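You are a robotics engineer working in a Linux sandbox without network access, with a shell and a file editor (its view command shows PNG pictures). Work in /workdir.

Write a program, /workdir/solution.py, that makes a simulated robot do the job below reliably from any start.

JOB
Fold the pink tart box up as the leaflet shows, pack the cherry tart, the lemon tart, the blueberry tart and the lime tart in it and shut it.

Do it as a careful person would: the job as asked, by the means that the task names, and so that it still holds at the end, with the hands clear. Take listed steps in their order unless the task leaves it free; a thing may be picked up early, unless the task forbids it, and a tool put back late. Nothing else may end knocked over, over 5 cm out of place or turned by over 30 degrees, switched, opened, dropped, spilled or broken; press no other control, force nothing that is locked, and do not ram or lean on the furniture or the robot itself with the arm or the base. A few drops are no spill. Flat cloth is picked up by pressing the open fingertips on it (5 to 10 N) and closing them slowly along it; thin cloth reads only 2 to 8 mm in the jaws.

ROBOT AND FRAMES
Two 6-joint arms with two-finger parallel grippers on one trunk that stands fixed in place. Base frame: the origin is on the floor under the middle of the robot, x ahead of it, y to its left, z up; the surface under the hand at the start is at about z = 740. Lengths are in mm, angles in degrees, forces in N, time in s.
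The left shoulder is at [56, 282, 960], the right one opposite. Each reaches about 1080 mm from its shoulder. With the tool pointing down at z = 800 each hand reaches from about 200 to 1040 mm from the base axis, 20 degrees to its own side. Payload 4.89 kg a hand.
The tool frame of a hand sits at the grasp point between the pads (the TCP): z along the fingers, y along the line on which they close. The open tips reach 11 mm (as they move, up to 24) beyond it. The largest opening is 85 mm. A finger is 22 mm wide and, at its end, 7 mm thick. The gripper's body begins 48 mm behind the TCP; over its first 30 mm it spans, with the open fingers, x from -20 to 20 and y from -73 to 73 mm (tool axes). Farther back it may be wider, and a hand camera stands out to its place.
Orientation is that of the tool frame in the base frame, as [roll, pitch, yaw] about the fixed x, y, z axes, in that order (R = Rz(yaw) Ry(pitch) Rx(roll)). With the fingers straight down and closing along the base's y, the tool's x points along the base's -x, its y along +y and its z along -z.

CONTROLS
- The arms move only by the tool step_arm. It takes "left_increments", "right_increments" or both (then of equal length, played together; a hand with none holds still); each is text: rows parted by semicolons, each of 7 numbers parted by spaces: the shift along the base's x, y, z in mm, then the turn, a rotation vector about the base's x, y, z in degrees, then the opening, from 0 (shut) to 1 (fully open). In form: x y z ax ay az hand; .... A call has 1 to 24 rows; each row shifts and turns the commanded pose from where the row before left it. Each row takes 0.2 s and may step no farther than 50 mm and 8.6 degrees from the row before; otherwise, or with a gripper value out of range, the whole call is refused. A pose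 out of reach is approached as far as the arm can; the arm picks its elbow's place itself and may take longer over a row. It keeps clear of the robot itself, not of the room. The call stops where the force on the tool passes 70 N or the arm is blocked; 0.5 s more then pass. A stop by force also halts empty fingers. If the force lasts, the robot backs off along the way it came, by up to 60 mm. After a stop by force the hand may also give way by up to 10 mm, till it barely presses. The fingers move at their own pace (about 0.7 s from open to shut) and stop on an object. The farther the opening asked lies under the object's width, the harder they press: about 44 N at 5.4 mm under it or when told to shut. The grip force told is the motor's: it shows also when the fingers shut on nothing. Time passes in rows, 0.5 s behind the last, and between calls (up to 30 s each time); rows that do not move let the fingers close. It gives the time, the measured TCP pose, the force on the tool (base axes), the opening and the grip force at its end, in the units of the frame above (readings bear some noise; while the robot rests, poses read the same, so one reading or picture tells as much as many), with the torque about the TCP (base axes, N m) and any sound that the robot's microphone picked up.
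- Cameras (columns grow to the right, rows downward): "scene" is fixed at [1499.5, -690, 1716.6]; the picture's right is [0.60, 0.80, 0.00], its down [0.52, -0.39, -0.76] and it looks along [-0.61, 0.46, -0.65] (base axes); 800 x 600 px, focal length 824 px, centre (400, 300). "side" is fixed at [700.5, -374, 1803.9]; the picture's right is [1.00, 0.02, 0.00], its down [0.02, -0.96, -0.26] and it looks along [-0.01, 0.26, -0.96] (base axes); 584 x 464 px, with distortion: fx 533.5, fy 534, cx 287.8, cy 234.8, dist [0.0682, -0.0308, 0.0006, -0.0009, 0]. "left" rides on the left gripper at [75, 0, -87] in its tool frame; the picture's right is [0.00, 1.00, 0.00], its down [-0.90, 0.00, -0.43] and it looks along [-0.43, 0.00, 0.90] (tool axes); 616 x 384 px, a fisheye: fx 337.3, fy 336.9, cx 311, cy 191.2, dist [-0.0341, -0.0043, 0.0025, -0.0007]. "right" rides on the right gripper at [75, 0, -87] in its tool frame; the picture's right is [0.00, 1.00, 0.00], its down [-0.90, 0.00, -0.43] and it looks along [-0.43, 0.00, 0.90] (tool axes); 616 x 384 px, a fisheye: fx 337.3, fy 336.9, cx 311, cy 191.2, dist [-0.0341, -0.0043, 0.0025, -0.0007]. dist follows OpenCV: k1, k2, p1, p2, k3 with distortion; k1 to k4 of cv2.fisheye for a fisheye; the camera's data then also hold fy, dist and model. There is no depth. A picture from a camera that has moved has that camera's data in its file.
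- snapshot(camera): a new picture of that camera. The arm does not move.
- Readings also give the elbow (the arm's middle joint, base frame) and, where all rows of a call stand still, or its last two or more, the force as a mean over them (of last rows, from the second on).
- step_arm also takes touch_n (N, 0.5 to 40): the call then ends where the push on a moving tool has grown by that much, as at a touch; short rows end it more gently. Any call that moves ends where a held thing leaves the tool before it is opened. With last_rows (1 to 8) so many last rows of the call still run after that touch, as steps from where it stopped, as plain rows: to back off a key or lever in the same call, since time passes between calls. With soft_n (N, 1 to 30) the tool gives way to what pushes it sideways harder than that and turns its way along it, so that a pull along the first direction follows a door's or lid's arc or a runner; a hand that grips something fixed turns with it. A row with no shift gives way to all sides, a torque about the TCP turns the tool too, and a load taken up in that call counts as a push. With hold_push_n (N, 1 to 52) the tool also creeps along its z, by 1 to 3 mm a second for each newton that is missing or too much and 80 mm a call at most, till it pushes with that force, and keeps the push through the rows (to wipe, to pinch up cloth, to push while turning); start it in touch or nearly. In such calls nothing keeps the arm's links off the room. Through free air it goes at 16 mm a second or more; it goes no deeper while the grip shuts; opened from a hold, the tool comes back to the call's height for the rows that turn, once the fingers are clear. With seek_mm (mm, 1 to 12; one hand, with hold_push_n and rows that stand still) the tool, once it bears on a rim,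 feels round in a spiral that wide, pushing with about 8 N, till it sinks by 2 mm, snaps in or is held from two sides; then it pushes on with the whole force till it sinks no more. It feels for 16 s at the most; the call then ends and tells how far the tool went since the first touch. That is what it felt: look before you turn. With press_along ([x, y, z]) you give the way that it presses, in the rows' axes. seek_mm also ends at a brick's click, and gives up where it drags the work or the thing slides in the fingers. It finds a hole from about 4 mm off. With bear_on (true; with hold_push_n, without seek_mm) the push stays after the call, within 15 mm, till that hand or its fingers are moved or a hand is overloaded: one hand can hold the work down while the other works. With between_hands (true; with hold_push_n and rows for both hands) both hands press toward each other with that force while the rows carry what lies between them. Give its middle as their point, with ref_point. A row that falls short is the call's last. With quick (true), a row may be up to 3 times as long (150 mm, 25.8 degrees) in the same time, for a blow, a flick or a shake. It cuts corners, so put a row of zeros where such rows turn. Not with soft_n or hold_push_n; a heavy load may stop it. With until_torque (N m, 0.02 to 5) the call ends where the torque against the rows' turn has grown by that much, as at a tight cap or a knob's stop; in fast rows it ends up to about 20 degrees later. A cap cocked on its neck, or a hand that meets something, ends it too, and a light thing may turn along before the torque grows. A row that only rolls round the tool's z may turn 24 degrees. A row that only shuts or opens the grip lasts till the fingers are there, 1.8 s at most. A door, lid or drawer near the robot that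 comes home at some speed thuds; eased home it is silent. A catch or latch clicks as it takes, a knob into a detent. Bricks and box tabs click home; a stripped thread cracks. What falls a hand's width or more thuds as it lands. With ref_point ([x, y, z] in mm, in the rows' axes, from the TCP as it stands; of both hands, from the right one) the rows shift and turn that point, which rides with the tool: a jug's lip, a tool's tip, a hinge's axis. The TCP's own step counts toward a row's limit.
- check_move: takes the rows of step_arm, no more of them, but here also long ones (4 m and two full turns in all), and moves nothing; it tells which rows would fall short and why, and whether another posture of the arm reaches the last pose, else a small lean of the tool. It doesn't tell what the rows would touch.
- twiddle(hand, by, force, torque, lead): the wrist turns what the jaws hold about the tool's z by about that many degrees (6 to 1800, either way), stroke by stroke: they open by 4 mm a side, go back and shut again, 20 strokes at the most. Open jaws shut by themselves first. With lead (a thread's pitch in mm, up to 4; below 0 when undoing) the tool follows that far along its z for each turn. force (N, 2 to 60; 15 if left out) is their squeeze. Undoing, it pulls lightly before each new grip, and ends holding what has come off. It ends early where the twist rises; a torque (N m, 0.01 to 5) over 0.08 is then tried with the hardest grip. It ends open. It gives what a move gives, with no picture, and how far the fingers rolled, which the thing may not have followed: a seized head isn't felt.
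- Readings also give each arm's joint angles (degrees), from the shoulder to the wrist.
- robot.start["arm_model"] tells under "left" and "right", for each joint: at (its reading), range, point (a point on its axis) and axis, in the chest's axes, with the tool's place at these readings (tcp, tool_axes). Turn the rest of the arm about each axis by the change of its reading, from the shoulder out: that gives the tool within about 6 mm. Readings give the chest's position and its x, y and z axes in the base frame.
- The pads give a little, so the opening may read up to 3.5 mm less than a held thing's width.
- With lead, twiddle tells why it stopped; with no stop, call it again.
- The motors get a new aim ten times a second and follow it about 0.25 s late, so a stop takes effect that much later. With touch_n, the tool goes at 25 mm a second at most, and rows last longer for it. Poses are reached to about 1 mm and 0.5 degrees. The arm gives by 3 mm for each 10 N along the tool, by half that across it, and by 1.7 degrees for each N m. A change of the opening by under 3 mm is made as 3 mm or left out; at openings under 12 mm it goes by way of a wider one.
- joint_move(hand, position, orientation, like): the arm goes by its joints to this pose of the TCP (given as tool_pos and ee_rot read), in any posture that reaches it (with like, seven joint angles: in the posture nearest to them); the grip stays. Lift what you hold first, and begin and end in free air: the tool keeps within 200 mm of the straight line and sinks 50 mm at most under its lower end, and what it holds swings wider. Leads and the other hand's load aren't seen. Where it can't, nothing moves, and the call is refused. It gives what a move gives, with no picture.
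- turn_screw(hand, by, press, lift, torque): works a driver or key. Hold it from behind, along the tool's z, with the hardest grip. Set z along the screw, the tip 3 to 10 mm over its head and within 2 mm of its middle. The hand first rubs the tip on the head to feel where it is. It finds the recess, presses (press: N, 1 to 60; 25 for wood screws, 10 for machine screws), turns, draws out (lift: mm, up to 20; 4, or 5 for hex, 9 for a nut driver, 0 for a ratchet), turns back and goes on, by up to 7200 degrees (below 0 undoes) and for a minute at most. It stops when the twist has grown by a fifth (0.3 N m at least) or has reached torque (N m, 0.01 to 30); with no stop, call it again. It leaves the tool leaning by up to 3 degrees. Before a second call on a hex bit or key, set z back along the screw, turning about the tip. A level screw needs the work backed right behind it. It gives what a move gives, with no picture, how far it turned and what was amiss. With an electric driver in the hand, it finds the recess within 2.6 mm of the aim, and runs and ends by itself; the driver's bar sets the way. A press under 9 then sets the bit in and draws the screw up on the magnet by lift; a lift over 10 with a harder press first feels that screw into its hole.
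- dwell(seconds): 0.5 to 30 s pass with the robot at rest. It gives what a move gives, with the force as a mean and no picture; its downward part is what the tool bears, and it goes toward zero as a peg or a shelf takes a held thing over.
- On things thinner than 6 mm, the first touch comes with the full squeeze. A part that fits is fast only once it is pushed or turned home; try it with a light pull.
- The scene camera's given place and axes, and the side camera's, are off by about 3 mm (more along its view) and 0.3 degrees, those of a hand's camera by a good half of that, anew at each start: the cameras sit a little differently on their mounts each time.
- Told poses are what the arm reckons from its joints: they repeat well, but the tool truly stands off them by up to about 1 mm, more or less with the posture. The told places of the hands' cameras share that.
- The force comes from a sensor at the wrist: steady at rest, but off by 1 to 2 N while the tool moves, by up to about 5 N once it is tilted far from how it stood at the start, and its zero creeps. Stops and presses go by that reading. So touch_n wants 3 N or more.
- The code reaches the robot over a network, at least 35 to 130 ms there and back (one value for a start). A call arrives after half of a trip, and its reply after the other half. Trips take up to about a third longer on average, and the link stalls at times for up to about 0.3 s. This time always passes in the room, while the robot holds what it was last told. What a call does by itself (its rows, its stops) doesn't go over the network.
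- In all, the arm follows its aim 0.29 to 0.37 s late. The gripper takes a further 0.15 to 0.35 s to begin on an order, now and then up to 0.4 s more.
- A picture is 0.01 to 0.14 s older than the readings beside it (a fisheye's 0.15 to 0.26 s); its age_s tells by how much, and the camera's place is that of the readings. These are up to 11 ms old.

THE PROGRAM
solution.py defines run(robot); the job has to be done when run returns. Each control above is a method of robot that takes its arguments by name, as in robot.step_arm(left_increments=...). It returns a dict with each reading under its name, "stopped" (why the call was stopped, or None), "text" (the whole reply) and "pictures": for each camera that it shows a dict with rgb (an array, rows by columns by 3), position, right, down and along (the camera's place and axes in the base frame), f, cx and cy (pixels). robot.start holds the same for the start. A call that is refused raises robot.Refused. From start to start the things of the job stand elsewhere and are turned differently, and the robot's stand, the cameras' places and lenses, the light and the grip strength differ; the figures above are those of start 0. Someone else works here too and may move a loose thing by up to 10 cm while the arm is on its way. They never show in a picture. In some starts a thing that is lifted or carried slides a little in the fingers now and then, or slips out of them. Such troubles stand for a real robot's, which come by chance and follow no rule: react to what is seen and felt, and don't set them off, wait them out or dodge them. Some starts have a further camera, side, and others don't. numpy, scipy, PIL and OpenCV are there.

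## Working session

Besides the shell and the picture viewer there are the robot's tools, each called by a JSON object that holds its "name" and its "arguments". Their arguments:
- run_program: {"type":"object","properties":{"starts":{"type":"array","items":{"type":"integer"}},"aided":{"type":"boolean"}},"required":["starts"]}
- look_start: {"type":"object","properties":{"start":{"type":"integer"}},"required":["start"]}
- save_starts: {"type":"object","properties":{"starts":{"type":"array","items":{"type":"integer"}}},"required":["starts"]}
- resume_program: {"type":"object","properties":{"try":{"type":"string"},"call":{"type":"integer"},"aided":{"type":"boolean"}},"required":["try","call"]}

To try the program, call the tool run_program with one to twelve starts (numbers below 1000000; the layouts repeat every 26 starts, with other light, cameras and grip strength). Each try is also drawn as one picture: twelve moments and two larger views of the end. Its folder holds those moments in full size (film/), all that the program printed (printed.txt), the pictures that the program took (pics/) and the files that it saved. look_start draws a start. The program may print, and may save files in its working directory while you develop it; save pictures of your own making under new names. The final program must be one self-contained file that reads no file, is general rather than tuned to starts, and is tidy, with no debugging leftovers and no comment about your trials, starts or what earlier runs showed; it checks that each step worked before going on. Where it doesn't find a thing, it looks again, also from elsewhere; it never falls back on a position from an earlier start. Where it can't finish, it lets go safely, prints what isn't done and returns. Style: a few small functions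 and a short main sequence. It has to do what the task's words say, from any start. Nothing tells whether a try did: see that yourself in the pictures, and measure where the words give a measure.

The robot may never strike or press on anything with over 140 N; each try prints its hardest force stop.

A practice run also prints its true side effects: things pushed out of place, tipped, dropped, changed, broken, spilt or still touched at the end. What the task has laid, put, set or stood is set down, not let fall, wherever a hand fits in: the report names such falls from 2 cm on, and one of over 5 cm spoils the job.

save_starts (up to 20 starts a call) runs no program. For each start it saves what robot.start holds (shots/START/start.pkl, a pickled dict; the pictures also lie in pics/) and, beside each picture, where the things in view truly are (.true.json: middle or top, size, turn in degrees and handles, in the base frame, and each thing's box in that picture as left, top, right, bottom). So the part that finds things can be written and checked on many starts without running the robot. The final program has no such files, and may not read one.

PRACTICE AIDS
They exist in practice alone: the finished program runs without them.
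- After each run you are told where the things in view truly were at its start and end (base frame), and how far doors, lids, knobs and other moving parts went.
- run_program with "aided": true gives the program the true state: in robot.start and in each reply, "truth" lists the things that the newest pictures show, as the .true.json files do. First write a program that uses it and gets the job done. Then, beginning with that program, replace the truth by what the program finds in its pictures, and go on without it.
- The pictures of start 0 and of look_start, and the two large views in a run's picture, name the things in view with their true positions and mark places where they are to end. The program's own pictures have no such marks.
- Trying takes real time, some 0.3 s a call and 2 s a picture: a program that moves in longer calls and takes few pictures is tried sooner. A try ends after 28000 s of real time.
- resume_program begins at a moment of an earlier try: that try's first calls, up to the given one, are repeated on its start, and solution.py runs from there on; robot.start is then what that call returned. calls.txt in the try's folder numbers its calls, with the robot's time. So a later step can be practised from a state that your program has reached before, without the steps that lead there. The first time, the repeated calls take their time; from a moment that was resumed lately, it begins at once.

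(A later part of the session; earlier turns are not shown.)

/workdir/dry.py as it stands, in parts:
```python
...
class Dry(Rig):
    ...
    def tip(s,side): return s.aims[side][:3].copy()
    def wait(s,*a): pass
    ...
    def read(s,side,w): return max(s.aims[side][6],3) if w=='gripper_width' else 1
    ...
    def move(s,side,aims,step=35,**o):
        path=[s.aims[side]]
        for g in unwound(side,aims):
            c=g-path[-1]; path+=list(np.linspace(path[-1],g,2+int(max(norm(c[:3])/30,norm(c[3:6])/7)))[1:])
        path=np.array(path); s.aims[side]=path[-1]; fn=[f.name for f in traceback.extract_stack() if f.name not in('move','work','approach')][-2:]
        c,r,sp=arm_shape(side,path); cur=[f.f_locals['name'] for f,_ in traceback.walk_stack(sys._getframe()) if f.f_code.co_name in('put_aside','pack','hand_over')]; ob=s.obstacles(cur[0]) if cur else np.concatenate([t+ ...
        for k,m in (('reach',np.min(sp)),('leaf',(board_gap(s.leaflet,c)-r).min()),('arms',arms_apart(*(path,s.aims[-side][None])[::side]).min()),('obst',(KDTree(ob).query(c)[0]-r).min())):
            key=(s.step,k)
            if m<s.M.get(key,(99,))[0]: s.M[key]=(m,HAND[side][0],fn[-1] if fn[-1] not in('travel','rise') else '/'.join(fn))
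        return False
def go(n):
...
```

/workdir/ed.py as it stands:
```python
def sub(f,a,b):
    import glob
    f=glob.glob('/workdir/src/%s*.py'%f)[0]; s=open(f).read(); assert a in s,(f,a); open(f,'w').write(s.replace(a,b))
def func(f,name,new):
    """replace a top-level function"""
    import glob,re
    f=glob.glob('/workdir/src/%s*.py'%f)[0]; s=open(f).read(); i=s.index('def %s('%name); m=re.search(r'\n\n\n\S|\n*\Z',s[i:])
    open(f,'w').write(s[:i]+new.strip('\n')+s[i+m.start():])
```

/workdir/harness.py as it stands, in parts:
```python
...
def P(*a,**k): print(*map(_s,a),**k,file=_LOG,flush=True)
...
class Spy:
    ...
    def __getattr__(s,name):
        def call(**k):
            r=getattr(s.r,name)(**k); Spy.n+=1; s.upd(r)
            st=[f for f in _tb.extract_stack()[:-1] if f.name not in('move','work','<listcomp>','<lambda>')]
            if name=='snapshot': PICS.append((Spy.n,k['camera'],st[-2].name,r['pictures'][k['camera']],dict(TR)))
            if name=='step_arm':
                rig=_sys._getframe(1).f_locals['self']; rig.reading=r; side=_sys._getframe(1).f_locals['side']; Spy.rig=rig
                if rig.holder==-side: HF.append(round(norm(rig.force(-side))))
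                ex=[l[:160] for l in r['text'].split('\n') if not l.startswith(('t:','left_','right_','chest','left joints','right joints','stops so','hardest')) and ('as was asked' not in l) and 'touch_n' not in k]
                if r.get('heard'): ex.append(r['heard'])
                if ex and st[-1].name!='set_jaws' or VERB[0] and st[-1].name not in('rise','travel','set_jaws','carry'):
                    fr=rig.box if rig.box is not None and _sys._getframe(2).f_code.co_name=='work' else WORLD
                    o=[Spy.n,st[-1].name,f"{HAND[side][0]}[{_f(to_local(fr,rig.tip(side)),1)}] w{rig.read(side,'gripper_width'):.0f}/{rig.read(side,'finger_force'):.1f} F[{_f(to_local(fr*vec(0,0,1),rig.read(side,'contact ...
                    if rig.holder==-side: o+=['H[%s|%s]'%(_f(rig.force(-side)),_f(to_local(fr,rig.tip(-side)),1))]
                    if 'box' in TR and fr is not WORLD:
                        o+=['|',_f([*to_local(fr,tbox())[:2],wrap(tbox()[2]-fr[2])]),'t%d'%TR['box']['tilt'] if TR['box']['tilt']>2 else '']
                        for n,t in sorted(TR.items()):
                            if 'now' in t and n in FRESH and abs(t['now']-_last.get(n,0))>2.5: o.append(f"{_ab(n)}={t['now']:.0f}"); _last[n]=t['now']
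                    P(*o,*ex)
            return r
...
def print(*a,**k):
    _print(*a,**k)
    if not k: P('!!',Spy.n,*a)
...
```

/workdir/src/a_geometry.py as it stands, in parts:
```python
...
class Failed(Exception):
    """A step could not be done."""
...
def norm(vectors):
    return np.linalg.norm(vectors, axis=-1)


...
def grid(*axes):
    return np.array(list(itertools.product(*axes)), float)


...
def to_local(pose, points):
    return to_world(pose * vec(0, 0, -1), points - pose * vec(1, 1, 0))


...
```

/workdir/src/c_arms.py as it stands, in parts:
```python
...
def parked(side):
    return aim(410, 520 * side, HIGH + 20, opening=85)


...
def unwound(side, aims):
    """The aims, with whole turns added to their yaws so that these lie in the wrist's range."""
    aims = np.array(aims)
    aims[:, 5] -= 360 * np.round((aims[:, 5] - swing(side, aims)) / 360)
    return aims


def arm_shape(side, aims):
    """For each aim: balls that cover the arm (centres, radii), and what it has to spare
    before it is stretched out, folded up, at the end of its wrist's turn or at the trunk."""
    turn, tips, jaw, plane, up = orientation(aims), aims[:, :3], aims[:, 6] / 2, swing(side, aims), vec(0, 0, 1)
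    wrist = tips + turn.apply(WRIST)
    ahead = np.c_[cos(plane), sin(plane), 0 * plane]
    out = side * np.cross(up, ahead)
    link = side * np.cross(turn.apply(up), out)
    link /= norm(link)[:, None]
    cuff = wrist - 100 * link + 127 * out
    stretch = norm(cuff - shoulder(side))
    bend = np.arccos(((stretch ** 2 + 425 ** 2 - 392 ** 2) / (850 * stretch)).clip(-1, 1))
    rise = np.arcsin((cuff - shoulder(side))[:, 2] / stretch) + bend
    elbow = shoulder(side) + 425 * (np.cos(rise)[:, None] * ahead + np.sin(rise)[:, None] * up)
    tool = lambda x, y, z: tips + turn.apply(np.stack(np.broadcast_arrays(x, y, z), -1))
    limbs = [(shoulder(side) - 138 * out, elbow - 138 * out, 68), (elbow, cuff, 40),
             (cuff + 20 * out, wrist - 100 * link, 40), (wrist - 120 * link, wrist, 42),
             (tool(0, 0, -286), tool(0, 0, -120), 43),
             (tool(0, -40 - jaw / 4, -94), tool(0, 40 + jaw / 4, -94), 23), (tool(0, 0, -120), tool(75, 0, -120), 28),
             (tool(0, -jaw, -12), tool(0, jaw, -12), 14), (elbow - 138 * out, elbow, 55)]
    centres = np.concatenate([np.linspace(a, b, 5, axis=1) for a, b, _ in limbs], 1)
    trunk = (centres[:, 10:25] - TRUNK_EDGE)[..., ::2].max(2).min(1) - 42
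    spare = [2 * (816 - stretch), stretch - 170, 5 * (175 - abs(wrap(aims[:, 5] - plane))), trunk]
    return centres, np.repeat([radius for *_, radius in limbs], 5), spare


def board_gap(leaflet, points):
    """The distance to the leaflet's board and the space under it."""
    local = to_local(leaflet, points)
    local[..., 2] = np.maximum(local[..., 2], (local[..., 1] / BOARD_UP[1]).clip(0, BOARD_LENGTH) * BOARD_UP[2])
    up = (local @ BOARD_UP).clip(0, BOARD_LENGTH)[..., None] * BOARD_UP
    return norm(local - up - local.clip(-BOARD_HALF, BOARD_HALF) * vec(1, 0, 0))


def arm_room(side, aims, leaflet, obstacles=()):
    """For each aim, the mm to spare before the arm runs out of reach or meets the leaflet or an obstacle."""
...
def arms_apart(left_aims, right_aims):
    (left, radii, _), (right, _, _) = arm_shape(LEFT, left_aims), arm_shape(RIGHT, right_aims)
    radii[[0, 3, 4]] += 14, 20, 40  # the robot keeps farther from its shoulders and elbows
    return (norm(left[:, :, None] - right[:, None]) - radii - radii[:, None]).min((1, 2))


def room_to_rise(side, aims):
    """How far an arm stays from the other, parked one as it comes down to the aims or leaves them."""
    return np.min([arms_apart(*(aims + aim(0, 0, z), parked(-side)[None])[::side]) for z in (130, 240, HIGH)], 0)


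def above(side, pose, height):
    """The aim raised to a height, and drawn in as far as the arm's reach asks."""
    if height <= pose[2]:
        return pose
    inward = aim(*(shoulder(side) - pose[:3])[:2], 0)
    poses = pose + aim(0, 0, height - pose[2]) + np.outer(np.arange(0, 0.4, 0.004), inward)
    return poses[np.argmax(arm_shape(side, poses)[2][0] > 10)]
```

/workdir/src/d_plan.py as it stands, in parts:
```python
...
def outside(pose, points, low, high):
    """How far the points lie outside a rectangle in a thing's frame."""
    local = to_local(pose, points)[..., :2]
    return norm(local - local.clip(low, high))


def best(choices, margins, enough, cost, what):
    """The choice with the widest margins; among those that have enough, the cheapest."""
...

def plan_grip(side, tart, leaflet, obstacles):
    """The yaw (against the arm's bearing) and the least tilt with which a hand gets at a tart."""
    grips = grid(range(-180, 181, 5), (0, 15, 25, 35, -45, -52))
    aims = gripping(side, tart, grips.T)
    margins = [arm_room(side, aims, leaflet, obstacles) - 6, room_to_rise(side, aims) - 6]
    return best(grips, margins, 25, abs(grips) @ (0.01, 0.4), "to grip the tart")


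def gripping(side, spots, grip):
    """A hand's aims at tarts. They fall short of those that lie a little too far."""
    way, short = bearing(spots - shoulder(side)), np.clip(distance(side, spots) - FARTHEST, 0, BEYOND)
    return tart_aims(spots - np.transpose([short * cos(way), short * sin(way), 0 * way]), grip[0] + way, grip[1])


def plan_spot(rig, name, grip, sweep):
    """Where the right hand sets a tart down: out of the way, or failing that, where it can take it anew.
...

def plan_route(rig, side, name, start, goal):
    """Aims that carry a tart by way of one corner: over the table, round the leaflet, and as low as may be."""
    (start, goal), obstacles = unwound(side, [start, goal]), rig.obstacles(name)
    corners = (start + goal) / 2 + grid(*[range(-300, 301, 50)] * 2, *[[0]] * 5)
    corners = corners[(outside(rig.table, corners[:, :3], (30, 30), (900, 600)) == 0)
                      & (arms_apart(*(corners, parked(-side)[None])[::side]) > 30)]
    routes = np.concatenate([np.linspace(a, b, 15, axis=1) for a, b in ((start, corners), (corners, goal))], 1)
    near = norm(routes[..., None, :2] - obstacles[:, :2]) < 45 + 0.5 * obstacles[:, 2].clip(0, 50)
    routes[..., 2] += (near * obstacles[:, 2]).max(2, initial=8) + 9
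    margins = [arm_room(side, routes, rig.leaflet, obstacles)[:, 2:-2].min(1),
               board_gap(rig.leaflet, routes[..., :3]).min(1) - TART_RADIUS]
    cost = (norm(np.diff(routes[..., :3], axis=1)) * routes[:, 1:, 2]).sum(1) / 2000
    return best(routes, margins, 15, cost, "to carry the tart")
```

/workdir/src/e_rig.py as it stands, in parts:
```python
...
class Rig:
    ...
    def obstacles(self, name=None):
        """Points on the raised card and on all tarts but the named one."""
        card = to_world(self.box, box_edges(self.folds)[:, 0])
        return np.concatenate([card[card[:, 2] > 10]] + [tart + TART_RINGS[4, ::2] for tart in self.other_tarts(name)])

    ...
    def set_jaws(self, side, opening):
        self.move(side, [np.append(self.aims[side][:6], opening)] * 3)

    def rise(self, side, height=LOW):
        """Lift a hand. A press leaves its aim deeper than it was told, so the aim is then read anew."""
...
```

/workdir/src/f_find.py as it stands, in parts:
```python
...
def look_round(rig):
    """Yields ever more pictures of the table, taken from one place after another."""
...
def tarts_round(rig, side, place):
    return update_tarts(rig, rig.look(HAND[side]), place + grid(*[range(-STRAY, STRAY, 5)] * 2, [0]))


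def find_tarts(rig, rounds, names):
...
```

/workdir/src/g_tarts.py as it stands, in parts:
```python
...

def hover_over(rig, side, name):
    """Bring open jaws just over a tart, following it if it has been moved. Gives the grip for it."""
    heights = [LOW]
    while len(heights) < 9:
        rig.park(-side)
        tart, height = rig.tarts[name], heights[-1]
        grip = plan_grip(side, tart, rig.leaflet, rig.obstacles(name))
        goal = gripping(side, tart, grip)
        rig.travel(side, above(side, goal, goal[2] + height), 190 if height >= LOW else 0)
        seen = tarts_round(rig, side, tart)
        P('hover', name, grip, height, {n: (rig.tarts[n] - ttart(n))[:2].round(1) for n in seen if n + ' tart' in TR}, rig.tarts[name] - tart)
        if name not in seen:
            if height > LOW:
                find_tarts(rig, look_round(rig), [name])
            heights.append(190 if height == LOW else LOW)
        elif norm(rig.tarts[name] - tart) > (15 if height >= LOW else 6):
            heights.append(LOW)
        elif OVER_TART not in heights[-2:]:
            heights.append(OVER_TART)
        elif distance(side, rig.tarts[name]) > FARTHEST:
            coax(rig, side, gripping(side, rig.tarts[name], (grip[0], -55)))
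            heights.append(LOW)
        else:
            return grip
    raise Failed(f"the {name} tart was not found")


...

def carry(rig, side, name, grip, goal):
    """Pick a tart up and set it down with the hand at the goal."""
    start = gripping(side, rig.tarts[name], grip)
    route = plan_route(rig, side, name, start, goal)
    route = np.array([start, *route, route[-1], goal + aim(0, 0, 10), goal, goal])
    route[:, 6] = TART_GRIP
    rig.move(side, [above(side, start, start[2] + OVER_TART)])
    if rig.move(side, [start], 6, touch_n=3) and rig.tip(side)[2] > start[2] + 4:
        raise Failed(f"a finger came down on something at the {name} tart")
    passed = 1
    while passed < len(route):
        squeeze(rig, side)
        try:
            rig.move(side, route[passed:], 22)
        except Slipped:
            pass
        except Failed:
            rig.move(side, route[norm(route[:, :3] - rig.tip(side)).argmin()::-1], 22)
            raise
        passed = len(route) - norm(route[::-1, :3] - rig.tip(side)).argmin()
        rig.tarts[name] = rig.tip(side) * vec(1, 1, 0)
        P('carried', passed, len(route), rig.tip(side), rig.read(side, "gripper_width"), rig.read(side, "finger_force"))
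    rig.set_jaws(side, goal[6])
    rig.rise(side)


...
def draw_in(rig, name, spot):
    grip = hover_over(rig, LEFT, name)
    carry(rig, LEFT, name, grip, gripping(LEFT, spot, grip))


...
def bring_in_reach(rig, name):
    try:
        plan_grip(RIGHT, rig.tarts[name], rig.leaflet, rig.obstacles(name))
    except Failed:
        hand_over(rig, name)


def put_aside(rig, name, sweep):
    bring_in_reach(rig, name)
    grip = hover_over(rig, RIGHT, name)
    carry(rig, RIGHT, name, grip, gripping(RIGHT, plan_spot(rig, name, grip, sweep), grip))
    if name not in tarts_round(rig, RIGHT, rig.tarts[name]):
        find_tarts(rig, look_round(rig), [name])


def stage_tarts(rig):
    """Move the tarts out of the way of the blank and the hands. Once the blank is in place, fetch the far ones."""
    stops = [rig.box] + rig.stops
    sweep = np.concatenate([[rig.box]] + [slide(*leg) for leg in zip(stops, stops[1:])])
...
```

View /workdir/v.png

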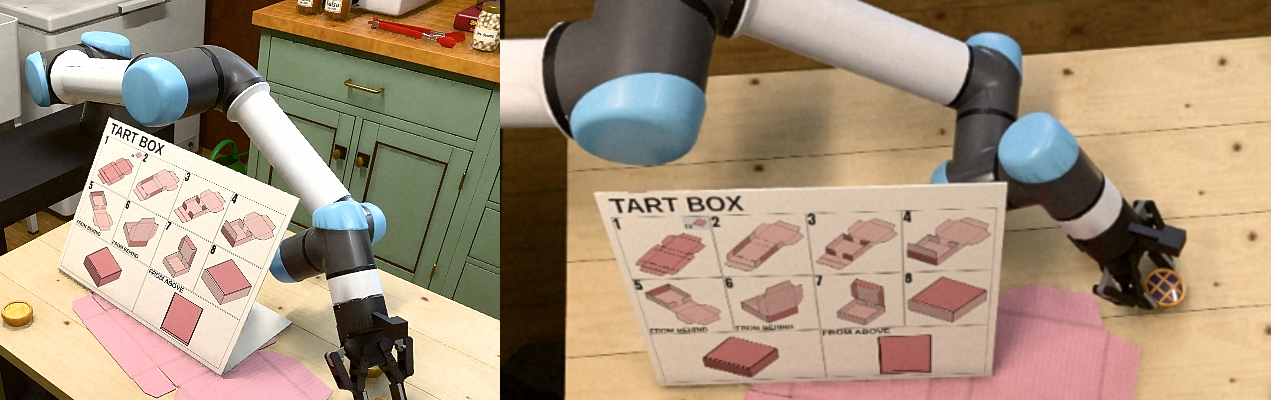

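```bash
cd /workdir && export OMP_NUM_THREADS=1
python3 - <<'E'
from ed import *
sub('c','(elbow - 138 * out, elbow, 55)]','(elbow - 190 * out, elbow, 59)]')
sub('c','+= 14, 20, 40','+= 20, 20, 40')
func('c','room_to_rise','''
def room_to_rise(side, aims):
    """How far an arm stays from the other, parked one as it comes down to the aims or leaves them."""
    other = parked(-side)[None]
    return np.min([arms_apart(*(aims + aim(0, 0, z), other)[::side]) for z in (10, 130, 240, HIGH)], 0)
''')
func('d','plan_grip','''
def plan_grip(rig, side, name, *spots):
    """The yaw (against the arm's bearing) and the least tilt with which a hand gets at a tart, and at the spots."""
    grips, margins = grid(range(-180, 181, 5), (0, 15, 25, 35, -45, -52)), []
    for place in (rig.tarts[name], *spots):
        aims = gripping(side, place, grips.T)
        margins += [arm_room(side, aims, rig.leaflet, rig.obstacles(name)) - 6, room_to_rise(side, aims) - 6]
    return best(grips, margins, 25, abs(grips) @ (0.01, 0.4), "to grip the tart")
''')
func('d','plan_route','''
def plan_route(rig, side, name, start, goal):
    """Aims that carry a tart by way of one corner: over the table, round the leaflet, and as low as may be."""
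    (start, goal), obstacles = unwound(side, [start, goal]), rig.obstacles(name)
    corners = (start + goal) / 2 + grid(*[range(-300, 301, 50)] * 2, *[[0]] * 5)
    corners = corners[(outside(rig.table, corners[:, :3], (30, 30), (900, 600)) == 0)
                      & (arms_apart(*(corners, parked(-side)[None])[::side]) > 30)]
    routes = np.concatenate([np.linspace(a, b, 40, axis=1) for a, b in ((start, corners), (corners, goal))], 1)
    for route in routes:
        gaps = norm(route[:, None, :2] - obstacles[:, :2]) - 41
        route[:, 2] = start[2] + (obstacles[:, 2] - 2.5 * gaps.clip(0)).max(1, initial=8) + 10
    margins = [arm_room(side, routes[:, 5:-5:3], rig.leaflet, obstacles).min(1),
               board_gap(rig.leaflet, routes[..., :3]).min(1) - TART_RADIUS]
    cost = (norm(np.diff(routes[..., :3], axis=1)) * routes[:, 1:, 2]).sum(1) / 2000
    route = best(routes, margins, 15, cost, "to carry the tart")
    route = route[np.unique(norm(np.diff(route[:, :3], axis=0)).cumsum() // 14, return_index=True)[1]]
    route[:-1, 2] = np.maximum(route[:-1, 2], route[1:, 2])  # the arm cuts corners, so it rises early
    return [start, *route, goal + aim(0, 0, 20)]
''')
sub('g','def hover_over(rig, side, name):','def hover_over(rig, side, name, *spots):')
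sub('g','plan_grip(side, tart, rig.leaflet, rig.obstacles(name))','plan_grip(rig, side, name, *spots)')
sub('g','plan_grip(RIGHT, rig.tarts[name], rig.leaflet, rig.obstacles(name))','plan_grip(rig, RIGHT, name)')
sub('g','hover_over(rig, LEFT, name)','hover_over(rig, LEFT, name, spot)')
func('g','squeeze','''
def holds_tart(rig, side):
    return rig.aims[side][6] == TART_GRIP and 0.4 < rig.read(side, "finger_force") < 4


def squeeze(rig, side):
    """Close the jaws on a tart in gentle steps till it rests in them.
    As it gives, the robot may take it for lost and stop."""
    steady = 0
    for _ in range(14):
        try:
            rig.set_jaws(side, np.clip(rig.aims[side][6] - 4.25, TART_GRIP, 58))
            steady = steady + 1 if holds_tart(rig, side) else 0
        except Slipped:
            steady = 0
            rig.wait(2)
        if steady == 3:
            P('squeeze', _, rig.read(side, "gripper_width"), rig.read(side, "finger_force"))
            return
    raise Failed("there is no tart in the jaws")


def follow(rig, side, route):
    """Take a held tart along a route. Whenever the hold is in doubt, make sure of it before going on."""
    route, passed = np.array([*route, route[-1]]), 1
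    route[:, 6] = TART_GRIP
    while passed < len(route):
        try:
            rig.move(side, route[passed:], 22)
            in_doubt = not holds_tart(rig, side)
        except Slipped:
            in_doubt = True
        except Failed:
            rig.move(side, route[norm(route[:, :3] - rig.tip(side)).argmin()::-1], 22)
            raise
        passed = len(route) - norm(route[::-1, :3] - rig.tip(side)).argmin()
        P('carried', passed, len(route), rig.tip(side), rig.read(side, "gripper_width"), rig.read(side, "finger_force"))
        if in_doubt:
            squeeze(rig, side)
''')
func('g','carry','''
def carry(rig, side, name, grip, goal):
    """Pick a tart up and set it down with the hand at the goal."""
    start = gripping(side, rig.tarts[name], grip)
    route = plan_route(rig, side, name, start, goal)
    rig.move(side, [above(side, start, start[2] + OVER_TART)])
    if rig.move(side, [start], 6, touch_n=3) and rig.tip(side)[2] > start[2] + 4:
        raise Failed(f"a finger came down on something at the {name} tart")
    try:
        squeeze(rig, side)
        follow(rig, side, route)
        follow(rig, side, np.linspace(route[-1], route[-1] - aim(0, 0, 20), 8))
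    finally:
        rig.tarts[name] = rig.tip(side) * vec(1, 1, 0)
        rig.set_jaws(side, goal[6])
        rig.rise(side)
''')
func('g','put_aside','''
def put_aside(rig, name, sweep):
    bring_in_reach(rig, name)
    grip = hover_over(rig, RIGHT, name)
    spot = plan_spot(rig, name, grip, sweep)
    try:
        carry(rig, RIGHT, name, grip, gripping(RIGHT, spot, grip))
    finally:
        if name not in tarts_round(rig, RIGHT, rig.tarts[name]):
            find_tarts(rig, look_round(rig), [name])
''')
E
sed -i "s/'rise','travel','set_jaws','carry'))/'rise','travel','set_jaws','carry','follow'))/; s/not in('rise','travel','set_jaws','carry')/not in('rise','travel','set_jaws','carry','follow')/" harness.py; sed -i "s/in('put_aside','pack','hand_over')/in('put_aside','pack','hand_over')/" dry.py
cat > t33.py <<'E'
import dry,sys,numpy as np
from dry import *
def pr(rig,side,name,start,goal,real=dry.plan_route):
    r=real(rig,side,name,start,goal)
    if rig.step.startswith('pack'): print(name,len(r),' '.join('%d,%d,%d'%tuple(p) for p in to_local(rig.box,np.array(r)[:,:3])),'yaw',round(r[0][5]),round(r[-1][5]))
    return r
dry.plan_route=pr
for n in eval(sys.argv[1]): go(n)
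E
python3 t33.py '(0,21)'
```

```text
cherry 29 -181,216,2 -181,216,20 -169,209,20 -157,202,20 -145,195,20 -133,188,20 -121,181,20 -109,174,20 -100,169,30 -91,164,30 -79,157,30 -66,150,30 -63,143,31 -61,134,42 -60,129,54 -59,125,65 -58,115,66 -55,101,66 -52,87,66 -50,73,66 -47,60,66 -45,46,66 -42,32,62 -40,18,56 -38,8,52 -36,-5,46 -33,-19,39 -31,-28,38 -30,-33,25 yaw 65 39
lemon 35 -224,301,2 -224,301,20 -215,292,20 -207,282,20 -197,270,20 -188,261,20 -178,249,20 -169,239,20 -159,228,20 -153,219,20 -143,206,20 -138,199,20 -128,186,20 -118,173,20 -113,166,20 -103,153,20 -93,139,36 -88,133,53 -83,126,65 -78,120,66 -68,106,66 -59,93,66 -54,86,66 -44,73,66 -34,60,65 -29,53,65 -19,40,65 -14,33,50 -4,20,30 0,13,30 10,0,30 20,-13,30 25,-19,33 30,-26,33 34,-33,25 yaw 51 -51
blueberry 29 -266,174,2 -266,174,20 -254,171,20 -241,168,20 -228,165,20 -215,162,20 -202,159,20 -189,157,20 -177,154,20 -157,149,20 -145,146,20 -132,143,20 -119,141,20 -106,138,30 -93,135,35 -87,133,40 -74,130,47 -61,127,54 -48,124,61 -36,122,65 -23,119,65 -11,109,65 -4,98,65 3,85,65 9,74,65 17,61,65 24,50,65 31,39,65 34,32,25 yaw 67 35
lime 20 -39,206,2 -39,206,20 -42,195,20 -46,180,20 -49,166,20 -52,155,20 -56,140,24 -57,136,43 -59,129,52 -60,125,65 -63,114,66 -67,100,66 -70,89,66 -74,74,66 -74,60,66 -62,53,66 -50,45,66 -40,39,65 -33,34,54 -30,32,25 yaw 59 -55
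cherry 30 -176,253,2 -176,253,20 -174,243,20 -172,227,20 -170,217,20 -167,201,20 -165,186,20 -163,175,20 -160,160,20 -158,144,20 -156,134,20 -153,118,20 -151,103,20 -149,92,21 -146,77,26 -145,66,32 -142,51,39 -139,49,54 -133,44,66 -125,38,66 -113,29,66 -102,20,66 -91,12,66 -79,3,66 -68,-4,66 -59,-11,66 -48,-20,66 -42,-24,61 -33,-30,45 -30,-32,25 yaw -30 35
lemon 34 -256,195,2 -256,195,20 -248,186,20 -241,176,20 -231,164,20 -224,154,20 -214,141,20 -206,132,20 -196,119,20 -189,109,20 -179,96,20 -172,87,20 -162,74,20 -154,68,27 -144,63,40 -139,60,53 -134,57,65 -129,55,66 -114,47,66 -104,41,66 -89,33,66 -79,28,66 -69,23,66 -54,15,66 -44,9,66 -39,7,55 -34,4,42 -24,0,30 -14,-6,30 0,-14,30 10,-19,30 20,-24,43 30,-30,43 34,-33,25 yaw 65 -55
blueberry 33 -222,325,2 -222,325,20 -216,318,20 -206,307,20 -196,295,20 -186,284,20 -179,277,20 -169,265,20 -159,254,20 -149,243,20 -140,231,20 -133,224,20 -123,213,20 -113,201,20 -103,190,20 -93,179,20 -87,171,20 -77,160,20 -67,149,21 -57,138,30 -54,134,40 -50,130,58 -44,123,65 -37,115,65 -27,104,65 -17,93,65 -11,85,65 -1,74,65 8,63,65 18,51,65 28,40,65 31,36,59 34,32,25 yaw 65 32
lime 23 88,207,2 88,207,20 77,215,20 65,223,20 57,228,20 50,213,20 45,203,20 39,188,20 34,178,20 27,163,20 21,148,20 16,138,32 14,133,45 12,128,58 9,123,65 5,113,65 -1,98,65 -6,88,65 -12,73,65 -17,63,65 -24,48,65 -28,38,62 -31,33,25 yaw 50 -59
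```

```bash
cd /workdir && ls && cat F R L && wc -l src/*
```

```text
B
F
L
R
V
__pycache__
cam.py
cs.py
devlib.py
dry.py
ed.py
ends.py
ends_083.png
ends_085.png
exp.py
exp_grip.py
exp_inj.py
exp_leaf.py
exp_nudge.py
exp_shut.py
final_v1.py
final_v2.py
final_v3.py
harness.py
kin.py
layouts.pkl
leaf.npy
lp.py
meet.pkl
mv.py
pics
plot.py
runs
shots
solution.py
sq.py
src
src_061
src_old
src_tmp
src_v3
start0
steps.py
summ.py
t.py
t10.py
t11.py
t12.py
t13.py
t14.py
t15.py
t16.py
t17.py
t18.py
t19.py
t20.py
t21.py
t22.py
t23.py
t24.py
t25.py
t26.py
t27.py
t28.py
t29.py
t3.py
t30.py
t31.py
t32.py
t33.py
t4.py
t5.py
t6.py
t7.py
t8.py
t9.py
tds.py
tds0.pkl
tds1.pkl
tds2.py
tl2.py
tl3.py
tl4.py
tl5.pkl
tl5.py
tlr.py
tp.py
truth.py
tt.py
tt2.py
tt3.py
tt4.py
tt5.py
tt6.py
tt7.py
tv.py
tv2.py
v.png
v1.png
#!/bin/bash
# final build: src without debug lines
cd /workdir; cat src/*.py | grep -v "^ *P('" > solution.py; python3 -m py_compile solution.py && grep -n "\bP(\|\bTR\b\|tbox\|ttart" solution.py; wc -l solution.py
#!/usr/bin/env python3
"""./R run_prefix step [until] : build for resuming at a step; ./R - 0 [until]: from the start"""
import sys,glob,pickle,os
out="QUIET=%s\n"%os.environ.get('Q',"('survey',)")
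if sys.argv[1]!='-':
    d=sorted(glob.glob('/workdir/runs/%s*'%sys.argv[1]))[-1]; st=pickle.load(open(d+'/state.pkl','rb'))[int(sys.argv[2])]
    out+='RESUME=%r\n'%st; print(os.path.basename(d),'call',pickle.loads(st)[0])
if len(sys.argv)>3: out+='UNTIL=%s\n'%sys.argv[3]
open('/workdir/exp.py','w').write(out); os.system('/workdir/B exp.py')
if os.environ.get('ONE'):
    s=open('/workdir/solution.py').read(); open('/workdir/solution.py','w').write(s.replace('for _ in range(4):\n        try:','for _ in range(%s):\n        try:'%os.environ['ONE']))
#!/bin/bash
N=$(ls /workdir/runs | tail -1 | cut -c1-3); date
for D in /workdir/runs/${N}_*; do echo $D; grep -v "${2:-^hold\|^edge\|^confirm\|^hover}" $D/log.txt | tail -n ${1:-200} | cut -c1-210; done
all steps in src (STEPS list in i_main). dry.py = offline margins over 26 layouts. ./R <run|-> <step> [until] builds dev solution (resume from state.pkl; Q="'all'" quiet). ed.py sub/func edit helpers
run 052 (start13): whole pipeline up to shut works; resume ./R 052 25
run 053: shut works too (full job on layout 13). todo: leaflet shift for 0,2,5,25; layout 20 no spot; retries front/shut; verify pack/shut
arm model calibrated vs check_move (meets at 0..8). aim drifts ~0.5mm per call without rows -> resync in look()
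layouts.pkl 26..125 = random layouts; dry.py <lim> 'range(26,126)'
run 057: 35 OK. 31 (left draw_in knocks lime), 38 (shut), 41 (front reach), 66 (tabs no click) fail
061: hover has 2nd low look, check_shut, lock by position, elbow keep-out. 'someone' moves tart right before the grasp (start 31)
run 061: 26, 41 OK; 28 (blueberry mis-seen), 31 (right stuck under left elbow), 48 (no room to grip) fail
062: tarts matched by place (update_tarts), shoulder keep-out room_to_rise
063: pry presses on table + 3 bites: fixed slips
run 064: 28,48,30,46,49 OK; 31 fail (leaflet moved by someone?)
067: sideways nudge turns the box on slippery tables -> press on back ears (stand_up)
Q="'all fold_front'" = quiet except those steps
070: foot push force grows with tip height (z12:18N, z21:44N) -> push at z9, repeat till no progress
run 072: 57,51,27,92,64,29 all finished; 'no tart in jaws' often on 27
076: tart contact bounces if squeezed deep (47.5) or if the opening changes during carry -> 49.5, wait till steady: 40/40. sq.py
077: 58,33,36,37,42,43,44,45,73,50,61 finished; 34 survey: tarts not found; 43,50 70N stop on holder; 58,42,50 tart lost once
lemon washed out by glare -> unlike() with strengths; tt3.py/tt4.py test finder on stored runs
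holder 70N stops: momentary, not reproducible, cause unknown; retry recovers
exp_inj.py: append to dev build to inject one failure per folding step
080 (injected faults): all steps recover except mid lock_front (sprung open fw53 or half locked) -> never let go there; shut retry must skip ready_box
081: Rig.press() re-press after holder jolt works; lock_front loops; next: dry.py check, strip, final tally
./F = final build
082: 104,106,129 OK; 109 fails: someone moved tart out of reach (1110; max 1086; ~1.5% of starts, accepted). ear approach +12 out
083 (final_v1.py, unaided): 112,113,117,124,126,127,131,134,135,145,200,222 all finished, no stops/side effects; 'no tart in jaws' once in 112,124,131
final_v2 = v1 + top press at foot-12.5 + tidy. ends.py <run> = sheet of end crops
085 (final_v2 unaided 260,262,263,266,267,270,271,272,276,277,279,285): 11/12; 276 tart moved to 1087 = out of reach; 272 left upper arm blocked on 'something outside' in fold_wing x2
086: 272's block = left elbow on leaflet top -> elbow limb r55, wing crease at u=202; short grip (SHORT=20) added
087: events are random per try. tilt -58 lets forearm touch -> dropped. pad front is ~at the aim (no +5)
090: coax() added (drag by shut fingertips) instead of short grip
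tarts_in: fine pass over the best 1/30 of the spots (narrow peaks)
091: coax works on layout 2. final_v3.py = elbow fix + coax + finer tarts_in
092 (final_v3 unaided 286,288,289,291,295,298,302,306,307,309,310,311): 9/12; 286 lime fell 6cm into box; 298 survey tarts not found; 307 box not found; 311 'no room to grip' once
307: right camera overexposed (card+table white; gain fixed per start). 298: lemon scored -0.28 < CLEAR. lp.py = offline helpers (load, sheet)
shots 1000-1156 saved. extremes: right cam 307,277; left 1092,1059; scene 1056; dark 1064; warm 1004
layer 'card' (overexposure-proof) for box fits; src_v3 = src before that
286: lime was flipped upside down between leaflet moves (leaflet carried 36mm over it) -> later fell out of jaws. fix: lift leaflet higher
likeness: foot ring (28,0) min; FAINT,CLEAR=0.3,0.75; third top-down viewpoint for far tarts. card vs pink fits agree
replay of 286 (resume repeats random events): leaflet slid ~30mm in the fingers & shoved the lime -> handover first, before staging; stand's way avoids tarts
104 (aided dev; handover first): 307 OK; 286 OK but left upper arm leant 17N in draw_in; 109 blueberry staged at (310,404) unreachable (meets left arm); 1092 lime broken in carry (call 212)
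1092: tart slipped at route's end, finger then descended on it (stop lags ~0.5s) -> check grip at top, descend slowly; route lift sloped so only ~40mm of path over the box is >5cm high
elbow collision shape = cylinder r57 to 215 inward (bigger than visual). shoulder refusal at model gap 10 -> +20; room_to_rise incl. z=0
  145 src/a_geometry.py
  104 src/b_vision.py
  127 src/c_arms.py
  164 src/d_plan.py
  139 src/e_rig.py
  155 src/f_find.py
  161 src/g_tarts.py
  322 src/h_fold.py
   39 src/i_main.py
 1356 total
```

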